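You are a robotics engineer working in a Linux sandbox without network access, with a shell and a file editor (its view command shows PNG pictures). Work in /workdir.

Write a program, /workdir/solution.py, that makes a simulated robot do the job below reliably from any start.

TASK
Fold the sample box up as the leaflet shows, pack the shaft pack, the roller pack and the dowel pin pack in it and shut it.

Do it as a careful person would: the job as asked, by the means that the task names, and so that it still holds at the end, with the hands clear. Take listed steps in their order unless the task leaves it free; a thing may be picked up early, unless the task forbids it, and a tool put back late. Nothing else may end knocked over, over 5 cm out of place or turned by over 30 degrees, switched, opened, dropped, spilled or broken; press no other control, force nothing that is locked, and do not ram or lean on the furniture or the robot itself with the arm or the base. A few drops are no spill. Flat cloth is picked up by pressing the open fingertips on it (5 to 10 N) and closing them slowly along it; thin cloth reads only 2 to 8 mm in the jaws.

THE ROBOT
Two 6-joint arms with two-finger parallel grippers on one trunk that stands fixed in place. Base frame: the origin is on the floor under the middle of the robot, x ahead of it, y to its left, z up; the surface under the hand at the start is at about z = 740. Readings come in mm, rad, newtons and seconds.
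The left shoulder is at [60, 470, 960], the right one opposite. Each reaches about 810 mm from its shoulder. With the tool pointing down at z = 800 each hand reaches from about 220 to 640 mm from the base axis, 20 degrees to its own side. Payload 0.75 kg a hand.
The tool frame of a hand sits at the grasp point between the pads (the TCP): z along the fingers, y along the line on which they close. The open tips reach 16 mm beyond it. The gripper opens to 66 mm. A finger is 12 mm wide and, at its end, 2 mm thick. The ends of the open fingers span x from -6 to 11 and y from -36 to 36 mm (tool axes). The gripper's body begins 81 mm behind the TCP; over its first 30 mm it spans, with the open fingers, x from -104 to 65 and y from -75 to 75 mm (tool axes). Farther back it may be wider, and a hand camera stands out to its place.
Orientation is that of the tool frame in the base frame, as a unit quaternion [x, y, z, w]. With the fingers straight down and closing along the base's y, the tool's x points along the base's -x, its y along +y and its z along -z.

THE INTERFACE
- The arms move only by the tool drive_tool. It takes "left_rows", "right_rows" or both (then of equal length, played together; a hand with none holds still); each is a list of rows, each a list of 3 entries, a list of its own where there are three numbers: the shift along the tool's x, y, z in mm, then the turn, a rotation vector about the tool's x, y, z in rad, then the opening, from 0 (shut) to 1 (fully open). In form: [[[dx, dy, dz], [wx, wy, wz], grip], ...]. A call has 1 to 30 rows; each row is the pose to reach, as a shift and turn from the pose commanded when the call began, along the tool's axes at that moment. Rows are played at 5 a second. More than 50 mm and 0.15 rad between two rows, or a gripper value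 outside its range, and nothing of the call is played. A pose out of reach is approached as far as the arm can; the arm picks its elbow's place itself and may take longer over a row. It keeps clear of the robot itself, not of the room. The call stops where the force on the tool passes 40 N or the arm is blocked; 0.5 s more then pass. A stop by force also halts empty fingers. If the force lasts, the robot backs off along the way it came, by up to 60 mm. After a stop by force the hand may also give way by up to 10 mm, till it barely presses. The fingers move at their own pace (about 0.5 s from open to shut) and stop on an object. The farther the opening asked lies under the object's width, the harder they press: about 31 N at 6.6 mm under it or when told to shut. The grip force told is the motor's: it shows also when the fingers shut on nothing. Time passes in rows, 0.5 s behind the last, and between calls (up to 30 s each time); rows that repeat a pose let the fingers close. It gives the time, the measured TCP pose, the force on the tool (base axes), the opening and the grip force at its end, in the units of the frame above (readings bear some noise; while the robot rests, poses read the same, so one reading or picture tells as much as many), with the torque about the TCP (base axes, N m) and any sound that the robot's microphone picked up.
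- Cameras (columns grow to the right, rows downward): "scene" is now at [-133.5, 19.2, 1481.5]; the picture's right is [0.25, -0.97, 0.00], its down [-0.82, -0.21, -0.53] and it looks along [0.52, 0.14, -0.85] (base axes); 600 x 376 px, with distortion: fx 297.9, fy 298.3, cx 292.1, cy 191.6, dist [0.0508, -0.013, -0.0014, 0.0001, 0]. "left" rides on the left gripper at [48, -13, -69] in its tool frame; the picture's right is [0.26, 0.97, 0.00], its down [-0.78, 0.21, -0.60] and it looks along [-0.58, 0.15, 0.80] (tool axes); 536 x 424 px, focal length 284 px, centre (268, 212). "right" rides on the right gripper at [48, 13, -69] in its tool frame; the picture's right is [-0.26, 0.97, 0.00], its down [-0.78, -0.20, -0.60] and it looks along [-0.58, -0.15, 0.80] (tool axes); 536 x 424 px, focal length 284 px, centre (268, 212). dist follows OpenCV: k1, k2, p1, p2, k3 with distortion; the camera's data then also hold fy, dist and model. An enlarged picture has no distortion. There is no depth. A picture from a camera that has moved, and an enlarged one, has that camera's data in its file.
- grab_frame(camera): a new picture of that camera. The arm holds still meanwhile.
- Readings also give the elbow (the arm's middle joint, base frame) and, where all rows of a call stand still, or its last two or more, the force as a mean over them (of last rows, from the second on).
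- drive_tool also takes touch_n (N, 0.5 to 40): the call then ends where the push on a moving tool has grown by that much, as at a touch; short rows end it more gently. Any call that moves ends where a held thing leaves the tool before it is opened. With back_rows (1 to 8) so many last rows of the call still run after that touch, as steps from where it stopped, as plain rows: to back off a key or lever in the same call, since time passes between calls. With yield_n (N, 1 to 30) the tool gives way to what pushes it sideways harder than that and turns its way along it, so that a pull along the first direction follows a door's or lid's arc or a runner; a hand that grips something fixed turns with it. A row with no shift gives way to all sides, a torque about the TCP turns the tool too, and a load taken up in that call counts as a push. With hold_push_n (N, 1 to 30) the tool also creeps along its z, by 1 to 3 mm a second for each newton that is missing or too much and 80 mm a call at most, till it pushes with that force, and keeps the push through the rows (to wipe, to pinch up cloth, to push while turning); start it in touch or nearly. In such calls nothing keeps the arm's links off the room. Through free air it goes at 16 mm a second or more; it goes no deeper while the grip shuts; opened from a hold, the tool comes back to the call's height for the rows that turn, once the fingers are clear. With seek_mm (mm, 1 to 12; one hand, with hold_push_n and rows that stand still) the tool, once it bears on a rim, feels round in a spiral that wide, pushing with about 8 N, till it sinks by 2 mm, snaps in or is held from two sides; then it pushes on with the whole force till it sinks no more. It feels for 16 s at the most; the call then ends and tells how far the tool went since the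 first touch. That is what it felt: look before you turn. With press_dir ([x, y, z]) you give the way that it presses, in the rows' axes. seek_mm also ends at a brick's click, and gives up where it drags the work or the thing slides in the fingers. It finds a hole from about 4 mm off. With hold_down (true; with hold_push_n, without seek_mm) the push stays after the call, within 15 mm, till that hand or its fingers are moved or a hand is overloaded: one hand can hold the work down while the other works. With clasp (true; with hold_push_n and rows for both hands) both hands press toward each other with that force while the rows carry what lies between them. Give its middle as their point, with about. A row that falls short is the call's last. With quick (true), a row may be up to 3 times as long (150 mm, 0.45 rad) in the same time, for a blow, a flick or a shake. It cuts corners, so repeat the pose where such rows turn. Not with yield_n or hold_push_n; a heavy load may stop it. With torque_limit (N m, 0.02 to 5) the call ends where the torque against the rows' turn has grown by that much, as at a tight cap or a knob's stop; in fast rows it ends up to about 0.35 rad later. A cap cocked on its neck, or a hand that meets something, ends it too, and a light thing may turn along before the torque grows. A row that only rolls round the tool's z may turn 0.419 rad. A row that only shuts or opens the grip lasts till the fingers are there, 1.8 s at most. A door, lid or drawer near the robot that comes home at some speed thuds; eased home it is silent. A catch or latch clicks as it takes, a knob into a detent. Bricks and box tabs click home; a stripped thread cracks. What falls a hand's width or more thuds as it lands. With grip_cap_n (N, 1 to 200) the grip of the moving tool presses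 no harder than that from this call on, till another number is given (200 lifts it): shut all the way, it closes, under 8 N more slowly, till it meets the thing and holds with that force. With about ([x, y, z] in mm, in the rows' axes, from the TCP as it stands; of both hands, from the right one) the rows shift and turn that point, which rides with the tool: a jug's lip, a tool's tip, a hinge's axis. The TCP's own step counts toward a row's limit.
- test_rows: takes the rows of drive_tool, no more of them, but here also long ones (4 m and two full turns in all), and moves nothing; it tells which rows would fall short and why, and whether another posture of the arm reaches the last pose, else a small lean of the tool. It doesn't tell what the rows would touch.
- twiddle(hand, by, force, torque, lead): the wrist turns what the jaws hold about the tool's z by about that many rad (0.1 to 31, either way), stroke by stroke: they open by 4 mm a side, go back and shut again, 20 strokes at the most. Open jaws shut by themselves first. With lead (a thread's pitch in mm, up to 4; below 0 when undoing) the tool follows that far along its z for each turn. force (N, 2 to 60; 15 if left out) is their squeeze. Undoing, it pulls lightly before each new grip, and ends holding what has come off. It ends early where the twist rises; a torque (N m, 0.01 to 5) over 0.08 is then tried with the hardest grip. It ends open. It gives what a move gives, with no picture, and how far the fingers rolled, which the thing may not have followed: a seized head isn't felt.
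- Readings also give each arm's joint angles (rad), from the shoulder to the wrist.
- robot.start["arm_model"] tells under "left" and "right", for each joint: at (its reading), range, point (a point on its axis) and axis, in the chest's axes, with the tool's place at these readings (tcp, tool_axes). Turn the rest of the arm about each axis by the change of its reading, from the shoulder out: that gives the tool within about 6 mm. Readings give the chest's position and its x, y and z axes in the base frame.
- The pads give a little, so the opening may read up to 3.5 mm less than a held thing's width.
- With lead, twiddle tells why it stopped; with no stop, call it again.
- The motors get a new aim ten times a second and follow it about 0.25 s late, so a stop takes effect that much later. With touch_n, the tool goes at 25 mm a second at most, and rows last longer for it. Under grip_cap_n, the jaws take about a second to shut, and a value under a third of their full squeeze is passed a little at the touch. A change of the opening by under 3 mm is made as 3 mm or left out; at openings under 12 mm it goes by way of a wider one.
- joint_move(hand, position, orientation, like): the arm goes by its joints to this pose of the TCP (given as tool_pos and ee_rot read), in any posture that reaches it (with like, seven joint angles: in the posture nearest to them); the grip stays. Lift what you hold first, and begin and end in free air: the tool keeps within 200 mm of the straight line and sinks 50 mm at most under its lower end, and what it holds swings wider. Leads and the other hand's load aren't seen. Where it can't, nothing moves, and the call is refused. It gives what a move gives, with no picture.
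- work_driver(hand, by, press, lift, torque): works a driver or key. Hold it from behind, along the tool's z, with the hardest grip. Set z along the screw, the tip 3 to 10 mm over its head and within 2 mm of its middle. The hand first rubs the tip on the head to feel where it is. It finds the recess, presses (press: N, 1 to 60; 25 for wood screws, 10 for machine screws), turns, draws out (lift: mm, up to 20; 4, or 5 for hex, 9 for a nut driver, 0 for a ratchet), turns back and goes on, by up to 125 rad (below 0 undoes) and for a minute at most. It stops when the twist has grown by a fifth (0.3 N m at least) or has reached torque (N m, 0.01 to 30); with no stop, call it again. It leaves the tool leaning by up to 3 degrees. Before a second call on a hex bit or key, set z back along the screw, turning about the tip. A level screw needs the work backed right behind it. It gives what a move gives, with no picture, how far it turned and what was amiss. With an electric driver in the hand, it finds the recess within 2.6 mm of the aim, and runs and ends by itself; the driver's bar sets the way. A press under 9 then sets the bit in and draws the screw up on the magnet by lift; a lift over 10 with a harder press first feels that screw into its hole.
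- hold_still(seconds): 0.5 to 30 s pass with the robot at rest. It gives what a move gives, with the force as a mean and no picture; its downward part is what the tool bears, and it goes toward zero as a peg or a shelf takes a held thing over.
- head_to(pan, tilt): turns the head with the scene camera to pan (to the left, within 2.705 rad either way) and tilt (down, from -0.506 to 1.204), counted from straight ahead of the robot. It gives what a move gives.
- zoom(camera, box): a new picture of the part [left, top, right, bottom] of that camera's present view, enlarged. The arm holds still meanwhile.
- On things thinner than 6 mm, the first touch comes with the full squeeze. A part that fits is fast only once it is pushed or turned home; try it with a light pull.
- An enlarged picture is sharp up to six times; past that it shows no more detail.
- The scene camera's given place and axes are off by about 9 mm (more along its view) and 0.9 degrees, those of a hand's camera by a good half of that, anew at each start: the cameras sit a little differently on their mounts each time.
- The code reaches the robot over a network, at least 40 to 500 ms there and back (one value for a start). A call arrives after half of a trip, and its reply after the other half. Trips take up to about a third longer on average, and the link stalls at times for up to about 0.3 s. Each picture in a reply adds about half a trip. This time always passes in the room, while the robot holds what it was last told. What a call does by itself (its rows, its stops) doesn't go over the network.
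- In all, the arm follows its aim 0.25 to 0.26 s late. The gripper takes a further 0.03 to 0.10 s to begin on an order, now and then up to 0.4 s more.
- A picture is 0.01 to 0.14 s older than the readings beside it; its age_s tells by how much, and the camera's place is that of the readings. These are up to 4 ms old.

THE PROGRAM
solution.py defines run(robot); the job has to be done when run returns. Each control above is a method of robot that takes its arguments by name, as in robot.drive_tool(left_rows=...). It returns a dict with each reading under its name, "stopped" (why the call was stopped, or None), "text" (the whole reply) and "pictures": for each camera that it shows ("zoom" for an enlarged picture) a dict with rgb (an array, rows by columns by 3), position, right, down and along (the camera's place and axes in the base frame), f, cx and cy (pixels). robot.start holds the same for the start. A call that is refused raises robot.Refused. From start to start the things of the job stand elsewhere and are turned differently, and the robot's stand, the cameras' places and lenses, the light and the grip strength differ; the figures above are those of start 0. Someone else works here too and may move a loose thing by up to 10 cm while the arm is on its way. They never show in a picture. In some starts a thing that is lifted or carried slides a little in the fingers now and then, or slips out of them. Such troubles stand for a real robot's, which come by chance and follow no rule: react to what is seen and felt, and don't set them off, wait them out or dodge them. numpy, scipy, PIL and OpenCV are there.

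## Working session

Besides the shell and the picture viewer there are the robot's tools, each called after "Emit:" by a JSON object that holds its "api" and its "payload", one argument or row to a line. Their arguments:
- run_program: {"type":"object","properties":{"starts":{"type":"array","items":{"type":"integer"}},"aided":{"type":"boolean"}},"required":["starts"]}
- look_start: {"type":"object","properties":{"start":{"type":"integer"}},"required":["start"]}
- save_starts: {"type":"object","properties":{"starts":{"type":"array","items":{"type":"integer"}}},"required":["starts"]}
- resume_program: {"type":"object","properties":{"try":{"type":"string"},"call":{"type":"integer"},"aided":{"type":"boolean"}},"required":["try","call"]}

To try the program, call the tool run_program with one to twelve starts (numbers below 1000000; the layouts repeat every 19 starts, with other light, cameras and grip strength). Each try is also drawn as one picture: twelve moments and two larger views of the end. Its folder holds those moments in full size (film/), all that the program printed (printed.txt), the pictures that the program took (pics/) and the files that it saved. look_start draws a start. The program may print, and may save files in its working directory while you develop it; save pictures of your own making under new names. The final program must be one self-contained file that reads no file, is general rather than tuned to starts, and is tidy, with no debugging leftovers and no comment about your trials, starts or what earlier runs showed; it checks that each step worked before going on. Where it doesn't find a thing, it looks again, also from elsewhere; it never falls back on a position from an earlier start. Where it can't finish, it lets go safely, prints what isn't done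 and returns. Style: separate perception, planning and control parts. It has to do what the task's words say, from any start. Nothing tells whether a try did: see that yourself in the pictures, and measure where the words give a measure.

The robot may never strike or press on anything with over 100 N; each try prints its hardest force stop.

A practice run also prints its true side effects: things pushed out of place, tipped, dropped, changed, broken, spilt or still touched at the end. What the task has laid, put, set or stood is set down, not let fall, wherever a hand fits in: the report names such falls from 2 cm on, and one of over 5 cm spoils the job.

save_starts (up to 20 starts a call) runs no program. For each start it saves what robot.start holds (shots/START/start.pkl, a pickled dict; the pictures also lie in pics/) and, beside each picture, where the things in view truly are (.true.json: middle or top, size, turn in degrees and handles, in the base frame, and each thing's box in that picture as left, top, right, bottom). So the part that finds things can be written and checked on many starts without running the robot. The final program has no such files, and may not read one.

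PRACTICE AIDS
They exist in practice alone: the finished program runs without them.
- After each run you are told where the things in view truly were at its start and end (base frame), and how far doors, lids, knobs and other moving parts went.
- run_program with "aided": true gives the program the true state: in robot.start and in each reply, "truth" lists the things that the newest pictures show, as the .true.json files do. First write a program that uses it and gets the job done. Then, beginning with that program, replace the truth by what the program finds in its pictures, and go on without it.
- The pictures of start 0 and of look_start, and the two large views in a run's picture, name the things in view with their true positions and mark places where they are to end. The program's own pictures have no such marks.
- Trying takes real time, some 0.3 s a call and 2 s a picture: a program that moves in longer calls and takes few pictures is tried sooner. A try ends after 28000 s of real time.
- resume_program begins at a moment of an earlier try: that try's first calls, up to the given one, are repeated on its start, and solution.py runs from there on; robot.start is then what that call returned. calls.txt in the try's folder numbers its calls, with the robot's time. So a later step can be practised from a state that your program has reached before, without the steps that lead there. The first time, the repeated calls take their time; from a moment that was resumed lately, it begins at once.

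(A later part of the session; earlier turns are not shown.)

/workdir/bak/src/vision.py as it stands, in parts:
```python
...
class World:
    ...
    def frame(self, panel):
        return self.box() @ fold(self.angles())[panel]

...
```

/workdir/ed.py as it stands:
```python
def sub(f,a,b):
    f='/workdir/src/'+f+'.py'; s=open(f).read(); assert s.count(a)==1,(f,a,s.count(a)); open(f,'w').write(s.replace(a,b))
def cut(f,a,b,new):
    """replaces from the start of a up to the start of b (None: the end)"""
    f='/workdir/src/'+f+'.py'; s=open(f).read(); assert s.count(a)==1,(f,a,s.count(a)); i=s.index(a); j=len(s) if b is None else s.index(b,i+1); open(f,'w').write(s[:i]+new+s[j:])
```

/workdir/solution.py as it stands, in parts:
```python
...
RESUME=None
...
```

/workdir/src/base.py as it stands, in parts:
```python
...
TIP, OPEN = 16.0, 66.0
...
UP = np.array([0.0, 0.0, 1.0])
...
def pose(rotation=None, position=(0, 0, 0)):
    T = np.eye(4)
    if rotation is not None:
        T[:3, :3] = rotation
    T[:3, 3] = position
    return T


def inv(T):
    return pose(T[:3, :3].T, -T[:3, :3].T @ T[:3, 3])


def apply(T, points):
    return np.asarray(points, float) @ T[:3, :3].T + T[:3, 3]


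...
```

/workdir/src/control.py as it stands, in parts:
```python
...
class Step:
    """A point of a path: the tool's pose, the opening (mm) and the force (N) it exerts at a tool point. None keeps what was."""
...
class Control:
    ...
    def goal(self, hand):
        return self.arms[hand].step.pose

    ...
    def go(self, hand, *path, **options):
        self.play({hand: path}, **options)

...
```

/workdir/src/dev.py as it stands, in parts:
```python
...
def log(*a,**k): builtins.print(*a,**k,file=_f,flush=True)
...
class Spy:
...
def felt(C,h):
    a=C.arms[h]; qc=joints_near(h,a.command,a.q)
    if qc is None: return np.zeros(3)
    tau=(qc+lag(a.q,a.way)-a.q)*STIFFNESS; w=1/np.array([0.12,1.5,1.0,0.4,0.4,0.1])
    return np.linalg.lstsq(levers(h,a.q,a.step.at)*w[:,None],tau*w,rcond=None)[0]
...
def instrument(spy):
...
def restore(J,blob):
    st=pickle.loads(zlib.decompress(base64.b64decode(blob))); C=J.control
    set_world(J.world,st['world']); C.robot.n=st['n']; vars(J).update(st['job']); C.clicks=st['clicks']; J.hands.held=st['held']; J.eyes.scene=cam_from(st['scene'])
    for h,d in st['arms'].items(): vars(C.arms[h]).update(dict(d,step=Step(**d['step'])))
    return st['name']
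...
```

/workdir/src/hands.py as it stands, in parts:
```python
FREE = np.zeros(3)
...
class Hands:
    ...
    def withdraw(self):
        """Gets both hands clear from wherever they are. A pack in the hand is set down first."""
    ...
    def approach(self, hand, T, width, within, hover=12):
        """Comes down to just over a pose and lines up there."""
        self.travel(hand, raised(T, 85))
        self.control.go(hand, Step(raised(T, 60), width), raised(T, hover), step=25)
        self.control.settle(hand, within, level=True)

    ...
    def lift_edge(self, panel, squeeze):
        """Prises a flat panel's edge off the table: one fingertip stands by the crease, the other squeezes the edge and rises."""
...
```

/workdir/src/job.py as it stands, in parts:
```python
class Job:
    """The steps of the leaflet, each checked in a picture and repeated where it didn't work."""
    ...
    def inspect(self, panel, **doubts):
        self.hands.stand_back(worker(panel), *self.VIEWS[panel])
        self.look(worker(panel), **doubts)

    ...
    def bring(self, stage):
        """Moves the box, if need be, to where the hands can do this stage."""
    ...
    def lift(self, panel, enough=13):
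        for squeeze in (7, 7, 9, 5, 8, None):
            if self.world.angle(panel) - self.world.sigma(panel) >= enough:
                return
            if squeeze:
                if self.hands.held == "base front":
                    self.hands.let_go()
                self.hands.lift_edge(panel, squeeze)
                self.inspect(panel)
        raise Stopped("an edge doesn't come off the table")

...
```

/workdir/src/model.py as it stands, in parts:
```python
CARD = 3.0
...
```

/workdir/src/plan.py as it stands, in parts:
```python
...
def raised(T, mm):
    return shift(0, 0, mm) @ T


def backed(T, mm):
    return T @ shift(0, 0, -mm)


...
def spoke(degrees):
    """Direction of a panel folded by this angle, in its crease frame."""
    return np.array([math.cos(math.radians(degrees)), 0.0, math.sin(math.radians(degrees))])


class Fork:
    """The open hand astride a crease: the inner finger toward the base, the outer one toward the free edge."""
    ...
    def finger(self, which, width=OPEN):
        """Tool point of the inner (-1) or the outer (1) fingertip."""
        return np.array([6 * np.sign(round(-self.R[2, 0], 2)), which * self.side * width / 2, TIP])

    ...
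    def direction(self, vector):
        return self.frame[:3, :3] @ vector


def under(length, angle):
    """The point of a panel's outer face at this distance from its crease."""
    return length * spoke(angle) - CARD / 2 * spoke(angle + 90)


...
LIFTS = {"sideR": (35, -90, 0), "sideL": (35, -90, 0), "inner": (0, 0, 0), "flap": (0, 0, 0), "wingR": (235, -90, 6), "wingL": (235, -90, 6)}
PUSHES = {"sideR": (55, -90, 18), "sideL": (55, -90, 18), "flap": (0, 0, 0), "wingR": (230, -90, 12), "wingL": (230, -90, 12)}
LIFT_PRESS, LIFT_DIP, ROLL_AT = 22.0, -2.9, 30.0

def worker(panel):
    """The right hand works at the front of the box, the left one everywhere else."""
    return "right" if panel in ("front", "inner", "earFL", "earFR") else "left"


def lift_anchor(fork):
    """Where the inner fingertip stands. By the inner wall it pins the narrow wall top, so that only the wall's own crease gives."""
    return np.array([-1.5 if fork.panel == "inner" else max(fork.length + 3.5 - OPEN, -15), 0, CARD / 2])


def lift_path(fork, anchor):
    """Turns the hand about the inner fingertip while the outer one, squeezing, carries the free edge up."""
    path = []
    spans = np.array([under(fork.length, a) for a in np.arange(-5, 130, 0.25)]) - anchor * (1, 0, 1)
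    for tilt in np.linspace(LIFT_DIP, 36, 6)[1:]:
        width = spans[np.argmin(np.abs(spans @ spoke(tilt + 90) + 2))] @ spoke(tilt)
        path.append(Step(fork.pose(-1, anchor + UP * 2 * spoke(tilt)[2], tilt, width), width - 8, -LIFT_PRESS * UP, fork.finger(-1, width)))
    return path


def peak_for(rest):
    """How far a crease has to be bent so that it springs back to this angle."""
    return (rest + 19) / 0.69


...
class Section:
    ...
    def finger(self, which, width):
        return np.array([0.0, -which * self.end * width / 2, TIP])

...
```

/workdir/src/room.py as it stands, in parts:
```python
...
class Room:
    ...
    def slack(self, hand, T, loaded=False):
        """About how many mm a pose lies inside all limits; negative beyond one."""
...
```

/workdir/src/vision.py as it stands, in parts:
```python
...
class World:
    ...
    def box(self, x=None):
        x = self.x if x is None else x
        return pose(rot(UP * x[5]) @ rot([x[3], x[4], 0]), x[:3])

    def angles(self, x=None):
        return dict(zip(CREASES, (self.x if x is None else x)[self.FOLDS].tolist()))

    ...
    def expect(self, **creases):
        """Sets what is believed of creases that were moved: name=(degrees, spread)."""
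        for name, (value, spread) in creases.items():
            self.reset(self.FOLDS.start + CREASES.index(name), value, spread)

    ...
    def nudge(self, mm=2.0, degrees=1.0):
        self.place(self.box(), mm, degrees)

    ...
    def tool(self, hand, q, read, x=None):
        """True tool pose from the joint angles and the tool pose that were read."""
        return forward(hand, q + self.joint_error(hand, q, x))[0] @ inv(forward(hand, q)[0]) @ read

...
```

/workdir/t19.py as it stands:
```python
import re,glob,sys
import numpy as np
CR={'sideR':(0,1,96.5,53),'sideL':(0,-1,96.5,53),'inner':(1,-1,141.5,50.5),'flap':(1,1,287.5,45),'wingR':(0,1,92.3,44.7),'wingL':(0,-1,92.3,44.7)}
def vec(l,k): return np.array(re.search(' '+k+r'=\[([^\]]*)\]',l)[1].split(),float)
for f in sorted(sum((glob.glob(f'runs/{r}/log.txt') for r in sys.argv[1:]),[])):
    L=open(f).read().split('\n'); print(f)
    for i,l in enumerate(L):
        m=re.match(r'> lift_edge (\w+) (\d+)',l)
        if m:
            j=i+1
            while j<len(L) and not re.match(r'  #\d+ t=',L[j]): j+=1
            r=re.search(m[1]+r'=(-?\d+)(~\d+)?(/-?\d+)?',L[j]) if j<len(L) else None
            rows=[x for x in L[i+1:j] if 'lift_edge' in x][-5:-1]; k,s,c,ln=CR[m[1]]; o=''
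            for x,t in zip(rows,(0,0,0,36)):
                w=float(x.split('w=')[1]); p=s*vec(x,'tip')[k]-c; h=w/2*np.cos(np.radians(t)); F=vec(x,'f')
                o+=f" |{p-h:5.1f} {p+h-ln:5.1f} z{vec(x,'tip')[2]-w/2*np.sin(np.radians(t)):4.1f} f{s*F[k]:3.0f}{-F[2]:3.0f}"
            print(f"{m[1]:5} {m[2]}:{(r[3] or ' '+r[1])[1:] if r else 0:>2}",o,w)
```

```bash
cd /workdir && cat > exp_lift2.py <<'E'
def probe(J,panel,squeeze,press=22.,dip=-2.9,push=0.):
    H=J.hands; spy=J.robot; W=J.world
    C, hand, fork = J.control, worker(panel), Fork(W.box(), panel, *LIFTS[panel])
    def tip(k): return apply(inv(fork.frame) @ C.tool(hand), fork.finger(k, C.arms[hand].width))
    def anchored(): return np.append(tip(-1)[:2], CARD / 2)
    def tell(tag):
        g=C.reply[hand+'_grasp_force']; r=spy.grab_frame(camera=hand); cv2.imwrite(f'd/p{spy.n}.jpg',r['pictures'][hand]['rgb'][:,:,::-1])
        a,b=tip(-1),tip(1)
        log(f'{panel} {spy.n} {tag:8} A={a[::2]} B={b[::2]} tilt={np.degrees(np.arctan2(*(b-a)[::-2])):.1f} w={C.arms[hand].width} g={g} f={(fork.frame[:3,:3].T@felt(C,hand))[::2]} true',spy.angles().get(panel))
    T = fork.pose(-1, lift_anchor(fork), -1)
    H.approach(hand, T, OPEN, 1.0)
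    C.go(hand, T, Step(force=-press * UP, at=fork.finger(-1)), step=5, hold=1); tell('land')
    anchor=anchored()
    for d in (-2,-3,-4,-5,-3,-1):
        C.go(hand, fork.pose(-1, anchor, d, OPEN)); tell(f'dip{d}')
    width = min(fork.length - anchored()[0], OPEN)
    C.go(hand, Step(fork.pose(-1, anchored(), -1, width), width - 14), hold=3, grip_cap_n=squeeze); tell('sq')
    C.go(hand, fork.pose(-1, anchored(), dip, C.arms[hand].width)); tell('dip')
    anchor=anchored()
    spans = np.array([under(fork.length, a) for a in np.arange(-5, 130, 0.25)]) - anchor * (1, 0, 1)
    for tilt in (-1,1,3,3,6,10,15,22,36):
        width = spans[np.argmin(np.abs(spans @ spoke(tilt + 90) + 2))] @ spoke(tilt)
        C.go(hand,Step(fork.pose(-1, anchor + UP * 2 * spoke(tilt)[2], tilt, width), None, -press * UP, fork.finger(-1, width)),spin=0.14); tell(f'up{tilt}')
        if C.arms[hand].width<width-8: break
    T = C.goal(hand)
    C.go(hand, Step(width=min(C.arms[hand].width + 4, OPEN), force=FREE), raised(T, 3), Step(width=OPEN), backed(T, 25), raised(backed(T, 25), 80), grip_cap_n=200)
    W.nudge(3, 2); W.expect(**{panel: (10, 9)}); J.inspect(panel)
def run(robot):
    spy=Spy(robot); instrument(spy); J=Job(spy); restore(J,RESUME)
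    J.bring('sideR')
    for p in ('sideR','sideL'): probe(J,p,7)
E
./mk exp_lift2.py 49 park_packs 3
```

```text
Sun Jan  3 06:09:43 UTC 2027
resume runs/049_start3 call 87
```

Emit:
{"api": "resume_program", "payload": {
  "try": "049_start3",
  "call": 87,
  "aided": true
}}

```text
start 3: the program ran to its end; ended at 194 s after 84 calls; force stops 0; side effects: none; picture: runs/050_start3/film.png
truly, at the start (base frame, mm): sample box middle [385.0, 99.0, 741.0], turned -24.0 degrees; shaft pack middle [461.0, -165.0, 752.0], turned -92.0 degrees; sample box inside top [385.0, 101.0, 743.0], turned -24.0 degrees; roller pack middle [276.0, -150.0, 754.0], turned -6.0 degrees; dowel pin pack middle [228.0, -235.0, 750.0], turned -16.0 degrees; sample box left side middle [272.0, 149.0, 741.0], turned to 0.0 degrees (shut 90.0, open 0.0); sample box front wall middle [341.0, 0.0, 741.0], turned to -0.0 degrees (shut 90.0, open 0.0); sample box left front ear middle [229.0, 51.0, 741.0], turned to -0.0 degrees (shut 90.0, open 0.0); sample box back wall middle [429.0, 198.0, 741.0], turned to -0.0 degrees (shut 90.0, open 0.0); sample box left back ear middle [316.0, 248.0, 741.0], turned to 0.0 degrees (shut 90.0, open 0.0); sample box wall top middle [328.0, -27.0, 741.0], turned to -0.0 degrees (shut 90.0, open 0.0); sample box inner wall middle [317.0, -54.0, 741.0], turned to -0.0 degrees (shut 90.0, open 0.0); sample box right side middle [497.0, 49.0, 741.0], turned to 0.0 degrees (shut 90.0, open 0.0); sample box right front ear middle [453.0, -49.0, 741.0], turned to -0.0 degrees (shut 90.0, open 0.0); sample box right back ear middle [541.0, 148.0, 741.0], turned to 0.0 degrees (shut 90.0, open 0.0); sample box lid middle [471.0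, 292.0, 741.0], turned to 0.0 degrees (shut 90.0, open 0.0)
truly, at the end (base frame, mm): sample box middle [408.0, 179.0, 741.0], turned -11.0 degrees; shaft pack middle [485.0, -267.0, 752.0], turned -180.0 degrees; sample box inside top [408.0, 181.0, 743.0], turned -11.0 degrees; roller pack middle [358.0, -302.0, 754.0], turned 91.0 degrees; dowel pin pack middle [280.0, -282.0, 750.0], turned 1.0 degrees; sample box left back ear middle [308.0, 309.0, 742.0], turned to 0.0 degrees (shut 90.0, open 0.0); sample box left lid wing middle [339.0, 412.0, 742.0], turned to 0.0 degrees (shut 90.0, open 0.0); sample box inner wall middle [375.0, 15.0, 742.0], turned to 0.1 degrees (shut 90.0, open 0.0); sample box back wall middle [429.0, 285.0, 742.0], turned to 0.0 degrees (shut 90.0, open 0.0); sample box wall top middle [381.0, 44.0, 742.0], turned to -0.1 degrees (shut 90.0, open 0.0); sample box lid middle [449.0, 386.0, 742.0], turned to -0.0 degrees (shut 90.0, open 0.0); sample box left side middle [287.0, 203.0, 742.0], turned to 0.0 degrees (shut 90.0, open 0.0); sample box front wall middle [387.0, 73.0, 742.0], turned to 0.0 degrees (shut 90.0, open 0.0); sample box left front ear middle [266.0, 98.0, 742.0], turned to 0.0 degrees (shut 90.0, open 0.0); sample box lid flap middle [468.0, 483.0, 742.0], turned to 0.0 degrees (shut 90.0, open 0.0); sample box right front ear middle [507.0, 50.0, 742.0], turned to 0.0 degrees (shut 90.0, open 0.0)
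truly, parts that move: sample box left side turns from 90 (shut) to 0 (open) degrees: 0 at the start, 0 to 9.2 on the way, 0 at the end; sample box front wall turns from 90 (shut) to 0 (open) degrees: -0 at the start, -0 to -0 on the way, 0 at the end; sample box left front ear turns from 90 (shut) to 0 (open) degrees: -0 at the start, -0 to -0 on the way, 0 at the end; sample box back wall turns from 90 (shut) to 0 (open) degrees: -0 at the start, -0 to -0 on the way, 0 at the end; sample box left back ear turns from 90 (shut) to 0 (open) degrees: 0 at the start, 0 to 0 on the way, 0 at the end; sample box wall top turns from 90 (shut) to 0 (open) degrees: -0 at the start, -0.1 to -0 on the way, -0.1 at the end; sample box inner wall turns from 90 (shut) to 0 (open) degrees: -0 at the start, -0 to 0.1 on the way, 0.1 at the end; sample box right side turns from 90 (shut) to 0 (open) degrees: 0 at the start, 0 to 15.1 on the way, 0.1 at the end
```

```bash
cd /workdir && grep "^side" runs/050_start3/log.txt
```

```text
sideR 103 land     A=[-9.5  1. ] B=[56.4  0. ] tilt=-0.8 w=65.9 g=0.0 f=[ -3.3 -18. ] true 0.0
sideR 105 dip-2    A=[-9.5  1.1] B=[55.9 -1.1] tilt=-1.9 w=65.5 g=0.0 f=[ -2.9 -17.8] true 0.0
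sideR 107 dip-3    A=[-9.4  1.2] B=[56.  -1.8] tilt=-2.6 w=65.5 g=0.0 f=[ -5.2 -14.6] true 0.0
sideR 109 dip-4    A=[-8.4  2.1] B=[55.9 -2. ] tilt=-3.6 w=64.4 g=0.0 f=[ -2.4 -20. ] true 0.0
sideR 111 dip-5    A=[-8.2  3.1] B=[56.  -2.1] tilt=-4.7 w=64.4 g=0.1 f=[ -0.9 -21.8] true 0.0
sideR 113 dip-3    A=[-9.6  1.4] B=[55.9 -2. ] tilt=-3.0 w=65.5 g=0.0 f=[ -0.6 -21. ] true 0.0
sideR 115 dip-1    A=[-10.1   1. ] B=[55.4  0.1] tilt=-0.8 w=65.5 g=0.0 f=[ -4.4 -15.5] true 0.0
sideR 117 sq       A=[-9.9  1.2] B=[53.1  0.2] tilt=-0.9 w=63.0 g=5.6 f=[ -2.6 -18.7] true 0.0
sideR 119 dip      A=[-9.7  0.9] B=[53.2 -1.9] tilt=-2.5 w=63.0 g=5.5 f=[ -5.  -15.6] true -0.0
sideR 121 up-1     A=[-9.6  1.2] B=[53.  0.] tilt=-1.0 w=62.6 g=6.2 f=[ -1.5 -20.1] true 2.2
sideR 123 up1      A=[-10.1   1. ] B=[52.5  2.1] tilt=1.0 w=62.6 g=5.6 f=[ -1.3 -20.5] true 4.4
sideR 125 up3      A=[-10.1   1. ] B=[52.4  4.3] tilt=3.1 w=62.6 g=5.9 f=[ -2.4 -18.9] true 6.9
sideR 127 up3      A=[-10.1   1. ] B=[52.4  4.5] tilt=3.1 w=62.6 g=5.6 f=[ -3.7 -16.7] true 7.0
sideR 129 up6      A=[-10.1   1.3] B=[51.8  8. ] tilt=6.1 w=62.3 g=6.6 f=[ -2.9 -17.9] true 10.6
sideR 131 up10     A=[-10.3   1.4] B=[50.7 12. ] tilt=9.8 w=61.9 g=5.8 f=[ -1.5 -19.7] true 15.1
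sideR 133 up15     A=[-10.9   1. ] B=[37.9 13.6] tilt=14.5 w=50.4 g=0.1 f=[  0.  -17.9] true 0.1
sideL 140 land     A=[-8.4  1.2] B=[57.5  0.1] tilt=-0.9 w=65.9 g=1.3 f=[  0.1 -21. ] true 0.0
sideL 142 dip-2    A=[-7.9  1.2] B=[58.  -1.1] tilt=-2.0 w=65.9 g=1.1 f=[  2.6 -16.5] true 0.0
sideL 144 dip-3    A=[-6.6  1.2] B=[57.7 -1.8] tilt=-2.7 w=64.4 g=0.0 f=[ -0.3 -20.9] true 0.0
sideL 146 dip-4    A=[-6.5  2.4] B=[57.8 -1.7] tilt=-3.6 w=64.4 g=0.0 f=[ -2.9 -26.4] true 0.0
sideL 148 dip-5    A=[-6.7  3.6] B=[57.8 -1.8] tilt=-4.8 w=64.8 g=0.1 f=[ -4.  -29.6] true 0.0
sideL 150 dip-3    A=[-5.8  1.8] B=[57.8 -1.7] tilt=-3.1 w=63.7 g=0.1 f=[  1.9 -18.2] true 0.0
sideL 152 dip-1    A=[-5.8  1.3] B=[60.1  0.3] tilt=-0.9 w=65.9 g=0.6 f=[  2.3 -15.8] true 0.0
sideL 154 sq       A=[-5.3  1.1] B=[54.5  0.3] tilt=-0.8 w=59.8 g=6.2 f=[  0.2 -20.5] true 0.0
sideL 156 dip      A=[-4.3  1.3] B=[55.1 -1.5] tilt=-2.7 w=59.4 g=4.8 f=[  2.2 -16.1] true -0.0
sideL 158 up-1     A=[-1.9  1.3] B=[55.   0.4] tilt=-0.9 w=56.9 g=6.6 f=[  0.7 -19. ] true 2.2
sideL 160 up1      A=[-1.6  1.4] B=[54.9  2.2] tilt=0.7 w=56.5 g=5.5 f=[  2.6 -16.1] true 3.9
sideL 162 up3      A=[-1.6  1.3] B=[54.8  4.3] tilt=3.1 w=56.5 g=5.1 f=[  1.4 -17. ] true 6.3
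sideL 164 up3      A=[-1.6  1.3] B=[54.8  4.3] tilt=3.0 w=56.5 g=6.0 f=[  1.2 -18.1] true 6.3
sideL 166 up6      A=[-1.7  1.4] B=[54.5  7.1] tilt=5.8 w=56.5 g=5.8 f=[  2.5 -14.6] true 9.2
sideL 168 up10     A=[1.  1.6] B=[46.8  9.6] tilt=9.9 w=46.4 g=0.7 f=[  2.6 -15.2] true 0.0
```

```bash
cd /workdir; python3 - <<'E'
from ed import *
sub('plan','LIFT_PRESS, LIFT_DIP, ROLL_AT = 22.0, -2.9, 30.0','LIFT_PRESS, LIFT_PUSH, ROLL_AT = 26.0, 5.0, 30.0')
sub('plan','[-1.5 if fork.panel','[-2.5 if fork.panel')
cut('plan','def lift_path','def peak_for','''def lift_step(fork, anchor, tilt, width):
    """The hand presses on the inner fingertip and inward, so that this one doesn't slide when the outer one squeezes the edge."""
    return Step(fork.pose(-1, anchor, tilt, width), width - 14, fork.direction((-LIFT_PUSH, 0, -LIFT_PRESS)), fork.finger(-1, width))


def lift_path(fork, anchor):
    """Turns the hand about the inner fingertip while the outer one, starting just over the table, carries the free edge up."""
    path = []
    spans = np.array([under(fork.length, a) for a in np.arange(-5, 130, 0.25)]) - anchor * (1, 0, 1)
    dip = math.degrees(2.6 / (anchor[0] - fork.length))
    for tilt in (dip, *np.linspace(dip, 36, 6)):
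        width = spans[np.argmin(np.abs(spans @ spoke(tilt + 90) + 2))] @ spoke(tilt)
        path.append(lift_step(fork, anchor + UP * 2 * spoke(tilt)[2], tilt, width))
    return path


''')
cut('hands','        width = min(fork.length - anchored()[0], OPEN)','        T = C.goal(hand)\n        C.go(hand, Step(width=min(C.arms[hand].width + 4','''        C.go(hand, lift_step(fork, anchored(), -1, min(fork.length - anchored()[0], OPEN)), hold=3, grip_cap_n=squeeze)
        C.go(hand, *lift_path(fork, anchored()), spin=0.14)
''')
sub('job','(7, 7, 9, 5, 8, None)','(11, 12, 14, 9, 12, None)')
E
cat > exp_lift2.py <<'E'
def run(robot):
    spy=Spy(robot); instrument(spy); J=Job(spy); restore(J,RESUME)
    J.bring('sideR')
    for p in ('sideR','sideL','inner','flap','wingR','wingL'):
        fork=Fork(J.world.box(),p,*LIFTS[p]); s=J.room.slack(worker(p),fork.pose(-1,lift_anchor(fork),-1),True); log('slack',p,s)
        if s<-10: continue
        try: J.hands.lift_edge(p,11); J.inspect(p)
        except Stopped as e: log(e); J.hands.withdraw()
E
./mk exp_lift2.py 49 park_packs 3; grep -B3 "EXTRA" runs/049_start10/log.txt | cut -c1-220
```

```text
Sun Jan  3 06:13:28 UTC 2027
resume runs/049_start3 call 87
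   .296 drag:1634 r tip=[  -0.6 -139.8   20.6] d=[-0.6  0.2  0.4] f=[-2.6 -2.4  3.1] w=65.5
   .297 drag:1634 l tip=[ -1.1 192.    2.8] d=[-1.1  2.  -0.2] f=[-0.4  0.1 -2.7] w=66.1
   .297 drag:1634 r tip=[  -2.7 -141.1    4.6] d=[-2.7 -1.1 -0.6] f=[-0.  -0.1 -2.8] w=65.0
   EXTRA 298 ['stopped in row 7 (right hand): the force on the tool passed its limit at 40 N (the readings are from after the stop); the commanded pose is now the measured one']
--
   .309 drag:1640 l tip=[ -0.7 191.3   2.5] d=[-2.8  1.7 -0.5] f=[ 1.1  0.1 -2.5] w=66.1
   .309 drag:1640 r tip=[ -13.4 -136.7    5.4] d=[-16.    3.7   0.1] f=[ 11.9   6.8 -13.6] w=61.8
   .310 drag:1642 l tip=[  2.6 189.8   2.5] d=[ 0.5  0.3 -0.5] f=[ 1.4 -0.4 -3.1] w=66.1
   EXTRA 311 ['stopped in row 2 (right hand): the force on the tool passed its limit at 40 N (the readings are from after the stop); the commanded pose is now the measured one']
--
   .325 roll_front:1741 r tip=[  29.6 -134.    31.3] d=[-0.4 -5.   7.2] f=[  6.8   6.7 -10.2] w=66.1
   .326 roll_front:1742 r tip=[  31.4 -121.5   35. ] d=[ 1.4  7.5 10.9] f=[  6.2   5.4 -20.4] w=66.1
   .327 roll_front:1742 r tip=[  31.6 -122.6   33.9] d=[1.6 6.4 9.8] f=[  8.2   6.1 -27.4] w=66.1
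   EXTRA 328 ['stopped in row 2 (right hand): the force on the tool passed its limit at 40 N (the readings are from after the stop); the commanded pose is now the measured one']
--
   .383 seat_front:1761 l tip=[-71.8 -74.5  56.4] d=[ 0.2  2.  -0.6] f=[-0.8  1.5 -9.9] w=0.0
   .384 seat_front:1764 l tip=[-71.7 -74.2  55.7] d=[ 0.3  2.3 -1.3] f=[ -1.1   2.5 -22.4] w=0.0
   .385 seat_front:1764 l tip=[-71.7 -73.8  55.3] d=[ 0.3  2.7 -1.8] f=[ -1.4   2.8 -28.7] w=0.0
   EXTRA 386 [('heard', 'click, click')]
--
   .554 take_pack:1794 r tip=[ 159.2 -300.8   45.7] d=[-1.6 -1.5  1.6] f=[ 0.7  0.4 -0.3] w=66.1
   .555 take_pack:1794 r tip=[ 157.  -298.6   42.7] d=[-3.8  0.7 -1.5] f=[0.2 0.  0.5] w=66.1
   .556 take_pack:1794 r tip=[ 159.9 -298.8   41.5] d=[-1.   0.5 -2.7] f=[-0.2 -0.2  3.1] w=66.1
   EXTRA 557 ['stopped in row 3 (right hand): the force on the tool passed its limit at 40 N (the readings are from after the stop); the commanded pose is now the measured one']
```

Emit:
{"api": "resume_program", "payload": {
  "try": "049_start3",
  "call": 87,
  "aided": true
}}

```text
start 3: the program ran to its end; ended at 248 s after 73 calls; force stops 0; side effects: none; picture: runs/051_start3/film.png
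truly, at the start (base frame, mm): sample box middle [385.0, 99.0, 741.0], turned -24.0 degrees; shaft pack middle [461.0, -165.0, 752.0], turned -92.0 degrees; sample box inside top [385.0, 101.0, 743.0], turned -24.0 degrees; roller pack middle [276.0, -150.0, 754.0], turned -6.0 degrees; dowel pin pack middle [228.0, -235.0, 750.0], turned -16.0 degrees; sample box left side middle [272.0, 149.0, 741.0], turned to 0.0 degrees (shut 90.0, open 0.0); sample box front wall middle [341.0, 0.0, 741.0], turned to -0.0 degrees (shut 90.0, open 0.0); sample box left front ear middle [229.0, 51.0, 741.0], turned to -0.0 degrees (shut 90.0, open 0.0); sample box back wall middle [429.0, 198.0, 741.0], turned to -0.0 degrees (shut 90.0, open 0.0); sample box left back ear middle [316.0, 248.0, 741.0], turned to 0.0 degrees (shut 90.0, open 0.0); sample box wall top middle [328.0, -27.0, 741.0], turned to -0.0 degrees (shut 90.0, open 0.0); sample box inner wall middle [317.0, -54.0, 741.0], turned to -0.0 degrees (shut 90.0, open 0.0); sample box right side middle [497.0, 49.0, 741.0], turned to 0.0 degrees (shut 90.0, open 0.0); sample box right front ear middle [453.0, -49.0, 741.0], turned to -0.0 degrees (shut 90.0, open 0.0); sample box right back ear middle [541.0, 148.0, 741.0], turned to 0.0 degrees (shut 90.0, open 0.0); sample box lid middle [471.0, 292.0, 741.0], turned to 0.0 degrees (shut 90.0, open 0.0)
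truly, at the end (base frame, mm): sample box middle [408.0, 174.0, 742.0], turned -12.0 degrees; shaft pack middle [485.0, -267.0, 752.0], turned -180.0 degrees; sample box inside top [409.0, 175.0, 743.0], turned -12.0 degrees; roller pack middle [358.0, -302.0, 754.0], turned 91.0 degrees; dowel pin pack middle [280.0, -282.0, 750.0], turned 1.0 degrees; sample box left lid wing middle [344.0, 407.0, 749.0], turned to 20.1 degrees (shut 90.0, open 0.0); sample box lid middle [452.0, 380.0, 741.0], turned to 0.0 degrees (shut 90.0, open 0.0); sample box lid flap middle [472.0, 475.0, 750.0], turned to 22.2 degrees (shut 90.0, open 0.0); sample box left back ear middle [311.0, 304.0, 749.0], turned to 0.0 degrees (shut 90.0, open 0.0); sample box back wall middle [431.0, 280.0, 742.0], turned to -0.0 degrees (shut 90.0, open 0.0); sample box right lid wing middle [562.0, 361.0, 747.0], turned to 16.6 degrees (shut 90.0, open 0.0); sample box left side middle [289.0, 199.0, 749.0], turned to 16.3 degrees (shut 90.0, open 0.0); sample box right back ear middle [551.0, 253.0, 744.0], turned to 0.0 degrees (shut 90.0, open 0.0); sample box right side middle [529.0, 148.0, 744.0], turned to 5.1 degrees (shut 90.0, open 0.0); sample box left front ear middle [267.0, 94.0, 749.0], turned to 0.0 degrees (shut 90.0, open 0.0); sample box front wall middle [386.0, 68.0, 742.0], turned to 0.0 degrees (shut 90.0, open 0.0)
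truly, parts that move: sample box left side turns from 90 (shut) to 0 (open) degrees: 0 at the start, 0 to 41 on the way, 16.3 at the end; sample box front wall turns from 90 (shut) to 0 (open) degrees: -0 at the start, -0 to 0.1 on the way, 0 at the end; sample box left front ear turns from 90 (shut) to 0 (open) degrees: -0 at the start, -0 to -0 on the way, 0 at the end; sample box back wall turns from 90 (shut) to 0 (open) degrees: -0 at the start, -0.1 to -0 on the way, -0 at the end; sample box left back ear turns from 90 (shut) to 0 (open) degrees: 0 at the start, 0 to 0 on the way, 0 at the end; sample box wall top turns from 90 (shut) to 0 (open) degrees: -0 at the start, -0.3 to 0.1 on the way, -0.3 at the end; sample box inner wall turns from 90 (shut) to 0 (open) degrees: -0 at the start, -0 to 0.3 on the way, 0.3 at the end; sample box right side turns from 90 (shut) to 0 (open) degrees: 0 at the start, 0 to 5.1 on the way, 5.1 at the end
```

```bash
cd /workdir && python3 t19.py 051_start3; grep "slack\|EXTRA" runs/051_start3/log.txt | cut -c1-200
```

```text
runs/051_start3/log.txt
sideR 11: 4  |-10.2   2.7 z11.3 f  2  0 | -9.4   3.5 z 2.2 f -3 22 |-11.8  -4.2 z 1.9 f -5 22 |-13.7 -31.1 z 3.2 f  1 25 43.9
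sideL 11:16  | -9.2   3.8 z15.5 f  1 -1 | -8.2   4.8 z 1.9 f  1 23 | -7.1   1.5 z 2.0 f -3 21 | -0.5 -11.3 z 3.8 f -5 22 52.2
inner 11: 0  |-479.9 -464.6 z13.8 f -0 -3 |-480.8 -465.4 z 1.9 f  1 23 |-477.5 -465.4 z 1.7 f  6 24 |-457.3 -465.2 z 4.3 f  5 26 52.6
flap  11:21  |-15.0   6.0 z13.8 f  0 -3 |-14.1   6.8 z 1.9 f -1 23 |-14.1   3.5 z 1.7 f -6 24 |-14.3 -16.7 z 4.3 f -5 26 52.6
wingR 11:17  |-16.2   5.0 z11.5 f -0 -3 |-14.5   6.7 z 3.0 f -3 23 |-15.9  -1.2 z 3.3 f -6 24 |-16.8 -30.3 z 3.4 f-377-158 38.5
wingL 11:20  |-15.0   6.2 z17.2 f  0  3 |-14.7   6.5 z 2.7 f  3 22 |-13.4   1.7 z 2.8 f -1 18 |-11.8 -13.9 z 4.2 f -3 17 52.6
slack sideR 10.260410940287102
slack sideL 19.869980215599128
slack inner 9.658595086478613
slack flap 102.98035832305192
slack wingR 46.01509371921826
slack wingL 50.99883785240063
```

```bash
cd /workdir && grep -A4 "lift_edge inner" runs/051_start3/log.txt | cut -c1-300; grep -A9 "lift_edge sideR" runs/051_start3/log.txt | cut -c1-130;  grep -A11 "lift_edge wingR" runs/051_start3/log.txt | tail -6| cut -c1-130
```

```text
> lift_edge inner 11 #114 t=168
   .116 lift_edge:1671 r tip=[  -0.2 -173.8   14.1] d=[-0.2 -1.8 -0.4] f=[-1.8 -4.8  5.6] w=65.9
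   .117 lift_edge:1671 r tip=[  -0.9 -175.8   10.2] d=[-0.9 -3.8 -4.2] f=[ 0.6  1.6 -0.6] w=65.9
   .118 lift_edge:1671 r tip=[   0.1 -172.8   10.3] d=[ 0.1 -0.9 -4.1] f=[ 0.5  1.8 -0. ] w=65.9
   .119 lift_edge:1672 r tip=[   0.6 -170.8    2.1] d=[ 0.6  1.2 -0.3] f=[ -1.3  -3.7 -22.9] w=65.9
> lift_edge sideR 11 #96 t=133
   .98 lift_edge:1671 l tip=[118.8  35.3  14.7] d=[-1.2  0.3  0.2] f=[ 0.6 -0.1  0.5] w=65.9
   .99 lift_edge:1671 l tip=[115.6  36.3  10.9] d=[-4.4  1.3 -3.5] f=[ 2.2 -0.7 -0.9] w=65.9
   .100 lift_edge:1671 l tip=[119.2  35.1  11.3] d=[-0.8  0.1 -3.1] f=[ 2.3 -0.7 -0.5] w=65.9
   .101 lift_edge:1672 l tip=[120.1  35.    2.2] d=[ 0.1  0.  -0.2] f=[ -2.9   0.9 -22.4] w=65.9
   .102 lift_edge:1673 l tip=[115.   35.4   1.9] d=[-3.4  0.4 -0.5] f=[ -5.1   0.2 -22.5] w=60.5
   .103 lift_edge:1674 l tip=[100.6  35.2  16.1] d=[-8.9 -0.1 -6.1] f=[  0.9  -1.4 -25.2] w=43.9
   .104 lift_edge:1676 l tip=[ 94.7  35.  121.7] d=[-0.2 -0.3 -0.7] f=[-0.   0.1 -0.2] w=65.9
  #106 t=152 run:2273 left s=0.85 n=103 z=3 [407.  170.7 -12.1] err=[ 2.  -6.3 -1.1] sideR=4
slack sideL 19.869980215599128
   .146 lift_edge:1672 l tip=[110.7 231.6   3. ] d=[ 0.4  2.6 -0.1] f=[ -2.8  -0.5 -22.8] w=65.9
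   .147 lift_edge:1673 l tip=[106.1 231.3   3.3] d=[-1.3 -0.3  0.2] f=[ -5.5   0.1 -24. ] w=59.4
   .148 lift_edge:1674 l tip=[ 91.1 231.8  14.7] d=[-7.5  0.5 -6.4] f=[-377.1   -8.6  157.5] w=38.5
   .149 lift_edge:1676 l tip=[ 93.7 239.6 124. ] d=[9.7 5.7 2.8] f=[10.2  0.4 -5.9] w=65.9
  #151 t=232 run:2273 left s=0.79 n=118 z=1 [408.2 168.9 -12.3] err=[ 2.2 -6.1 -0.3] flap=21 sideR=4 wingR=17~2 sideL=16
slack wingL 50.99883785240063
```

```bash
cd /workdir && grep -A10 "lift_edge inner" runs/051_start3/log.txt | tail -6 | cut -c1-300; ls runs/050_start3/d | grep "^p" | tr '\n' ' '; python3 - <<'E'
import cv2,numpy as np
ims=[cv2.imread(f'/workdir/runs/050_start3/d/p{n}.jpg') for n in (119,131)]
cv2.imwrite('/workdir/m.png',np.hstack(ims))
E
```

```text
   .120 lift_edge:1673 r tip=[   0.2 -165.3    2.6] d=[-0.6 -0.4  0.1] f=[  0.1   5.2 -26.3] w=52.9
   .120 lift_edge:1674 r tip=[   0.2 -165.3    2.6] d=[-0.6 -0.4  0.1] f=[  0.1   5.2 -26.3] w=52.9
the right hand can't reach [374.  13. 765.]
   .121 withdraw:1593 l tip=[-120.5  147.8  142.9] d=[-2.   0.2 -1.2] f=[-1.   0.   2.4] w=65.9
   .122 withdraw:1594 l tip=[-121.2  148.7  159.5] d=[-2.7  1.  -0.5] f=[ 1.1 -1.  -0.8] w=65.9
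   .123 withdraw:1593 r tip=[  -0.4 -166.9   42.2] d=[-0.7 -1.1 -0.4] f=[-0.5 -1.4  1.7] w=64.4
p103.jpg p105.jpg p107.jpg p109.jpg p111.jpg p113.jpg p115.jpg p117.jpg p119.jpg p121.jpg p123.jpg p125.jpg p127.jpg p129.jpg p131.jpg p133.jpg p140.jpg p142.jpg p144.jpg p146.jpg p148.jpg p150.jpg p152.jpg p154.jpg p156.jpg p158.jpg p160.jpg p162.jpg p164.jpg p166.jpg p168.jpg 
```

View /workdir/m.png

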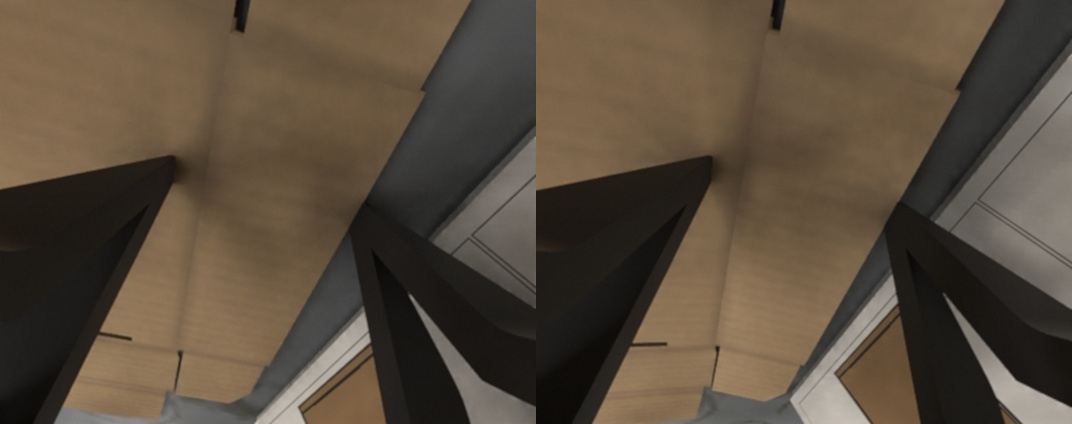

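```bash
cd /workdir && python3 - <<'E'
from ed import *
sub('hands','*lift_path(fork, anchored()), spin=0.14)','*lift_path(fork, anchored()), spin=0.05)')
sub('plan','2.6 / (anchor','2.9 / (anchor')
E
sed -i "s/\[-5:-1\]/[-4:-1]/; s/(0,0,0,36)/(0,0,36)/" t19.py; sed -i "s/'sideL','inner','flap','wingR','wingL'/'wingR','sideL','wingL'/" exp_lift2.py; ./mk exp_lift2.py 49 park_packs 3
```

```text
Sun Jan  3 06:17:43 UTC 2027
resume runs/049_start3 call 87
```

Emit:
{"api": "resume_program", "payload": {
  "try": "049_start3",
  "call": 87,
  "aided": true
}}

```text
start 3: the program ran to its end; ended at 218 s after 54 calls; force stops 0; side effects: none; picture: runs/052_start3/film.png
truly, at the start (base frame, mm): sample box middle [385.0, 99.0, 741.0], turned -24.0 degrees; shaft pack middle [461.0, -165.0, 752.0], turned -92.0 degrees; sample box inside top [385.0, 101.0, 743.0], turned -24.0 degrees; roller pack middle [276.0, -150.0, 754.0], turned -6.0 degrees; dowel pin pack middle [228.0, -235.0, 750.0], turned -16.0 degrees; sample box left side middle [272.0, 149.0, 741.0], turned to 0.0 degrees (shut 90.0, open 0.0); sample box front wall middle [341.0, 0.0, 741.0], turned to -0.0 degrees (shut 90.0, open 0.0); sample box left front ear middle [229.0, 51.0, 741.0], turned to -0.0 degrees (shut 90.0, open 0.0); sample box back wall middle [429.0, 198.0, 741.0], turned to -0.0 degrees (shut 90.0, open 0.0); sample box left back ear middle [316.0, 248.0, 741.0], turned to 0.0 degrees (shut 90.0, open 0.0); sample box wall top middle [328.0, -27.0, 741.0], turned to -0.0 degrees (shut 90.0, open 0.0); sample box inner wall middle [317.0, -54.0, 741.0], turned to -0.0 degrees (shut 90.0, open 0.0); sample box right side middle [497.0, 49.0,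 741.0], turned to 0.0 degrees (shut 90.0, open 0.0); sample box right front ear middle [453.0, -49.0, 741.0], turned to -0.0 degrees (shut 90.0, open 0.0); sample box right back ear middle [541.0, 148.0, 741.0], turned to 0.0 degrees (shut 90.0, open 0.0); sample box lid middle [471.0, 292.0, 741.0], turned to 0.0 degrees (shut 90.0, open 0.0)
truly, at the end (base frame, mm): sample box middle [394.0, 180.0, 742.0], turned -9.0 degrees; shaft pack middle [485.0, -267.0, 752.0], turned -180.0 degrees; sample box inside top [395.0, 182.0, 743.0], turned -9.0 degrees; roller pack middle [358.0, -302.0, 754.0], turned 91.0 degrees; dowel pin pack middle [280.0, -282.0, 750.0], turned 1.0 degrees; sample box left lid wing middle [320.0, 410.0, 748.0], turned to 18.2 degrees (shut 90.0, open 0.0); sample box lid middle [429.0, 389.0, 741.0], turned to 0.0 degrees (shut 90.0, open 0.0); sample box lid flap middle [445.0, 486.0, 742.0], turned to 0.1 degrees (shut 90.0, open 0.0); sample box left back ear middle [291.0, 306.0, 742.0], turned to 0.4 degrees (shut 90.0, open 0.0); sample box back wall middle [412.0, 287.0, 742.0], turned to -0.0 degrees (shut 90.0, open 0.0); sample box right lid wing middle [540.0, 374.0, 747.0], turned to 15.8 degrees (shut 90.0, open 0.0); sample box left side middle [273.0, 200.0, 742.0], turned to 0.0 degrees (shut 90.0, open 0.0); sample box right back ear middle [533.0, 266.0, 745.0], turned to 0.0 degrees (shut 90.0, open 0.0); sample box right side middle [516.0, 160.0, 745.0], turned to 7.4 degrees (shut 90.0, open 0.0); sample box left front ear middle [255.0, 94.0, 742.0], turned to 0.0 degrees (shut 90.0, open 0.0); sample box front wall middle [377.0, 73.0, 742.0], turned to 0.0 degrees (shut 90.0, open 0.0)
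truly, parts that move: sample box left side turns from 90 (shut) to 0 (open) degrees: 0 at the start, -0.1 to 0 on the way, 0 at the end; sample box front wall turns from 90 (shut) to 0 (open) degrees: -0 at the start, -0 to 0.1 on the way, 0 at the end; sample box left front ear turns from 90 (shut) to 0 (open) degrees: -0 at the start, -0 to -0 on the way, 0 at the end; sample box back wall turns from 90 (shut) to 0 (open) degrees: -0 at the start, -0 to -0 on the way, -0 at the end; sample box left back ear turns from 90 (shut) to 0 (open) degrees: 0 at the start, 0 to 0.4 on the way, 0.4 at the end; sample box wall top turns from 90 (shut) to 0 (open) degrees: -0 at the start, -0.1 to -0 on the way, -0.1 at the end; sample box inner wall turns from 90 (shut) to 0 (open) degrees: -0 at the start, -0 to 0.1 on the way, 0.1 at the end; sample box right side turns from 90 (shut) to 0 (open) degrees: 0 at the start, 0 to 7.4 on the way, 7.4 at the end
```

```bash
cd /workdir && python3 t19.py 052_start3; grep "EXTRA" runs/052_start3/log.txt | cut -c1-200; sed -n '/^> drag.*#29/,/^> seat_front/p' runs/049_start10/log.txt | sed -E 's/ (side|ear[BF])[LR]=[-0-9~\/]+//g; s/ +/ /g' | cut -c1-130 | head -64
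```

```text
runs/052_start3/log.txt
sideR 11: 6  | -9.5   3.5 z 2.2 f -2 23 |-11.9  -4.1 z 1.8 f -6 22 |-13.7 -30.9 z 3.1 f  4 27 44.3
wingR 11:16  |-245.8 -226.3 z 2.9 f  1 27 |-242.9 -239.4 z 2.6 f  9 28 |-230.8 -251.7 z 3.4 f  4 13 29.5
sideL 11: 0  | -7.1   4.0 z 2.9 f -1 27 |  5.9   1.1 z 2.6 f -9 28 | 18.2 -11.0 z 3.4 f -4 13 29.5
wingL 11:18  |-13.7   7.5 z 2.8 f  1 21 |-11.4   1.5 z 2.5 f -1 17 | -3.5 -11.0 z 4.0 f -7 15 46.1
   EXTRA 115 [('left hand out of reach, approached as far as the arm can', 'row 17 (row 17: joint 6 at its end (1 is at the shoulder); short by 5.0 mm and 0.035 rad)')]
   EXTRA 116 [('left hand out of reach, approached as far as the arm can', 'row 1 (row 1: joint 6 at its end (1 is at the shoulder); short by 20.0 mm and 0.017 rad)')]
> drag [ 404.4 3.2 740. -177. 0. ] #293 t=463
 .296 drag:1634 l tip=[ -0.6 191.4 17.8] d=[-0.6 1.4 -0.2] f=[ 0.3 -0.6 0.5] w=66.1
 .296 drag:1634 r tip=[ -0.6 -139.8 20.6] d=[-0.6 0.2 0.4] f=[-2.6 -2.4 3.1] w=65.5
 .297 drag:1634 l tip=[ -1.1 192. 2.8] d=[-1.1 2. -0.2] f=[-0.4 0.1 -2.7] w=66.1
 .297 drag:1634 r tip=[ -2.7 -141.1 4.6] d=[-2.7 -1.1 -0.6] f=[-0. -0.1 -2.8] w=65.0
 EXTRA 298 ['stopped in row 7 (right hand): the force on the tool passed its limit at 40 N (the readings are from after the stop);
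 .299 drag:1640 l tip=[ 3. 190.9 5.5] d=[-1.8 1.7 2.5] f=[ 0.8 0. -3.5] w=66.1
 .299 drag:1640 r tip=[ 7.6 -145.3 8.5] d=[ 3.9 -4.5 3.2] f=[ 1.1 0.8 -6.4] w=66.1
 .299 drag:1640 l tip=[ 3. 190.9 5.5] d=[-1.8 1.7 2.5] f=[ 0.8 0. -3.5] w=66.1
 .299 drag:1640 r tip=[ 7.6 -145.3 8.5] d=[ 3.9 -4.5 3.2] f=[ 1.1 0.8 -6.4] w=66.1
 .300 drag:1642 r tip=[ 6. -140.6 7.9] d=[2.2 0.2 2.7] f=[-0.2 -0.1 -5.5] w=66.1
 .301 drag:1644 l tip=[ 0. 189.5 110.7] d=[-3. -1.5 5.7] f=[-1.1 1.5 0.2] w=66.1
 .301 drag:1644 r tip=[ 5.8 -138.1 115.8] d=[0.1 2.6 8.6] f=[ 0.7 -0. -4.9] w=66.1
 #303 t=479 bring:1972 scene s=0.85 n=175 z=7 [386.9 5. 2.4] err=[-2.1 -2. -0.6] front=48/52 top=30 inner=81~2 wingL=0
 #304 t=479 bring:1973 right s=0.92 n=75 z=8 [386.4 5.5 2.3] err=[-2.6 -1.5 -0.7] front=49/52 top=30 inner=81 wingL=0
> drag [ 404.4 3.2 740. -177. 0. ] #304 t=479
 .307 drag:1634 l tip=[ -2. 194. 18.1] d=[-2. 4. 0.1] f=[-2. 1.5 6.2] w=66.1
 .307 drag:1634 r tip=[ -1. -139.3 21.6] d=[-1. 0.7 1.4] f=[-0.2 -0.4 -0.7] w=66.1
 .308 drag:1634 l tip=[ -3. 194.1 2.7] d=[-3. 4.1 -0.3] f=[ 0.2 -0.4 -1.6] w=65.5
 .308 drag:1634 r tip=[ -2.4 -140.2 4.4] d=[-2.4 -0.2 -0.9] f=[-0.5 -0.7 -2.8] w=65.8
 .309 drag:1640 l tip=[ -0.7 191.3 2.5] d=[-2.8 1.7 -0.5] f=[ 1.1 0.1 -2.5] w=66.1
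 .309 drag:1640 r tip=[ -13.4 -136.7 5.4] d=[-16. 3.7 0.1] f=[ 11.9 6.8 -13.6] w=61.8
 .310 drag:1642 l tip=[ 2.6 189.8 2.5] d=[ 0.5 0.3 -0.5] f=[ 1.4 -0.4 -3.1] w=66.1
 EXTRA 311 ['stopped in row 2 (right hand): the force on the tool passed its limit at 40 N (the readings are from after the stop);
 .312 drag:1642 r tip=[ 4.8 -144.1 7.5] d=[ 2.2 -3.7 2.2] f=[ 0.5 0.4 -6.8] w=65.8
 .312 drag:1642 r tip=[ 4.8 -144.1 7.5] d=[ 2.2 -3.7 2.2] f=[ 0.5 0.4 -6.8] w=65.8
 .313 drag:1642 r tip=[ 1.7 -140.9 7.1] d=[-0.9 -0.5 1.8] f=[-1. -0.7 -5.3] w=65.8
 .314 drag:1644 l tip=[ -1.7 188.1 110.8] d=[-4. -1.6 5.8] f=[-0.3 1.4 -0.8] w=66.1
 .314 drag:1644 r tip=[ 1.4 -140.4 114.8] d=[-0.2 0.6 7.6] f=[-1.3 -1.3 -2.1] w=65.8
 #316 t=494 bring:1972 scene s=0.88 n=170 z=3 [402.2 -1.1 1.5] err=[-2.8 -2.1 -0.5] front=49/52 top=30 inner=81 wingL=0
 #317 t=494 bring:1973 right s=0.92 n=55 z=2 [402. -0.9 1.5] err=[-3. -1.9 -0.5] front=49/52 top=30 inner=81 wingL=0
> hold base back #317 t=494
 .319 hold:1611 l tip=[ 0.5 51.9 22.1] d=[ 0.5 -0.1 0.4] f=[ 1. -1.4 -0. ] w=2.3
 .320 hold:1611 l tip=[ 0.8 52.2 8.6] d=[0.8 0.2 1.9] f=[ -1.8 2.3 -15.5] w=2.3
 #322 t=501 hold:1982 right s=0.91 n=41 z=0 [401.8 -0.4 1.5] err=[-3.2 -1.4 -0.5] front=49/52 top=30 inner=81
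> roll_front #322 t=501
 .324 roll_front:1740 r tip=[ 28.3 -179.7 49.1] d=[-1.7 -0.7 0. ] f=[ 2.5 2.1 -1.5] w=65.8
 .325 roll_front:1741 r tip=[ 29.6 -134. 31.3] d=[-0.4 -5. 7.2] f=[ 6.8 6.7 -10.2] w=66.1
 .326 roll_front:1742 r tip=[ 31.4 -121.5 35. ] d=[ 1.4 7.5 10.9] f=[ 6.2 5.4 -20.4] w=66.1
 .327 roll_front:1742 r tip=[ 31.6 -122.6 33.9] d=[1.6 6.4 9.8] f=[ 8.2 6.1 -27.4] w=66.1
 EXTRA 328 ['stopped in row 2 (right hand): the force on the tool passed its limit at 40 N (the readings are from after the stop);
 .329 roll_front:1742 r tip=[ 37. -132.7 29.4] d=[ 7. -3.8 5.4] f=[-1.3 0.6 -5. ] w=65.8
 .329 roll_front:1742 r tip=[ 37. -132.7 29.4] d=[ 7. -3.8 5.4] f=[-1.3 0.6 -5. ] w=65.8
 .330 roll_front:1743 r tip=[ 30.4 -50.6 55. ] d=[ 0.4 24.7 35.3] f=[ 2.5 -0.4 -23.6] w=25.5
 .331 roll_front:1744 r tip=[ 32. -73.9 26.5] d=[ 2. 6.1 13. ] f=[-0.2 -1.1 -7.1] w=3.8
 .332 roll_front:1749 r tip=[ 31.2 -73.9 25.4] d=[ 1.2 6.1 11.9] f=[-0.3 -1.2 -6.4] w=7.8
 -> True
> seat_front #332 t=521
```

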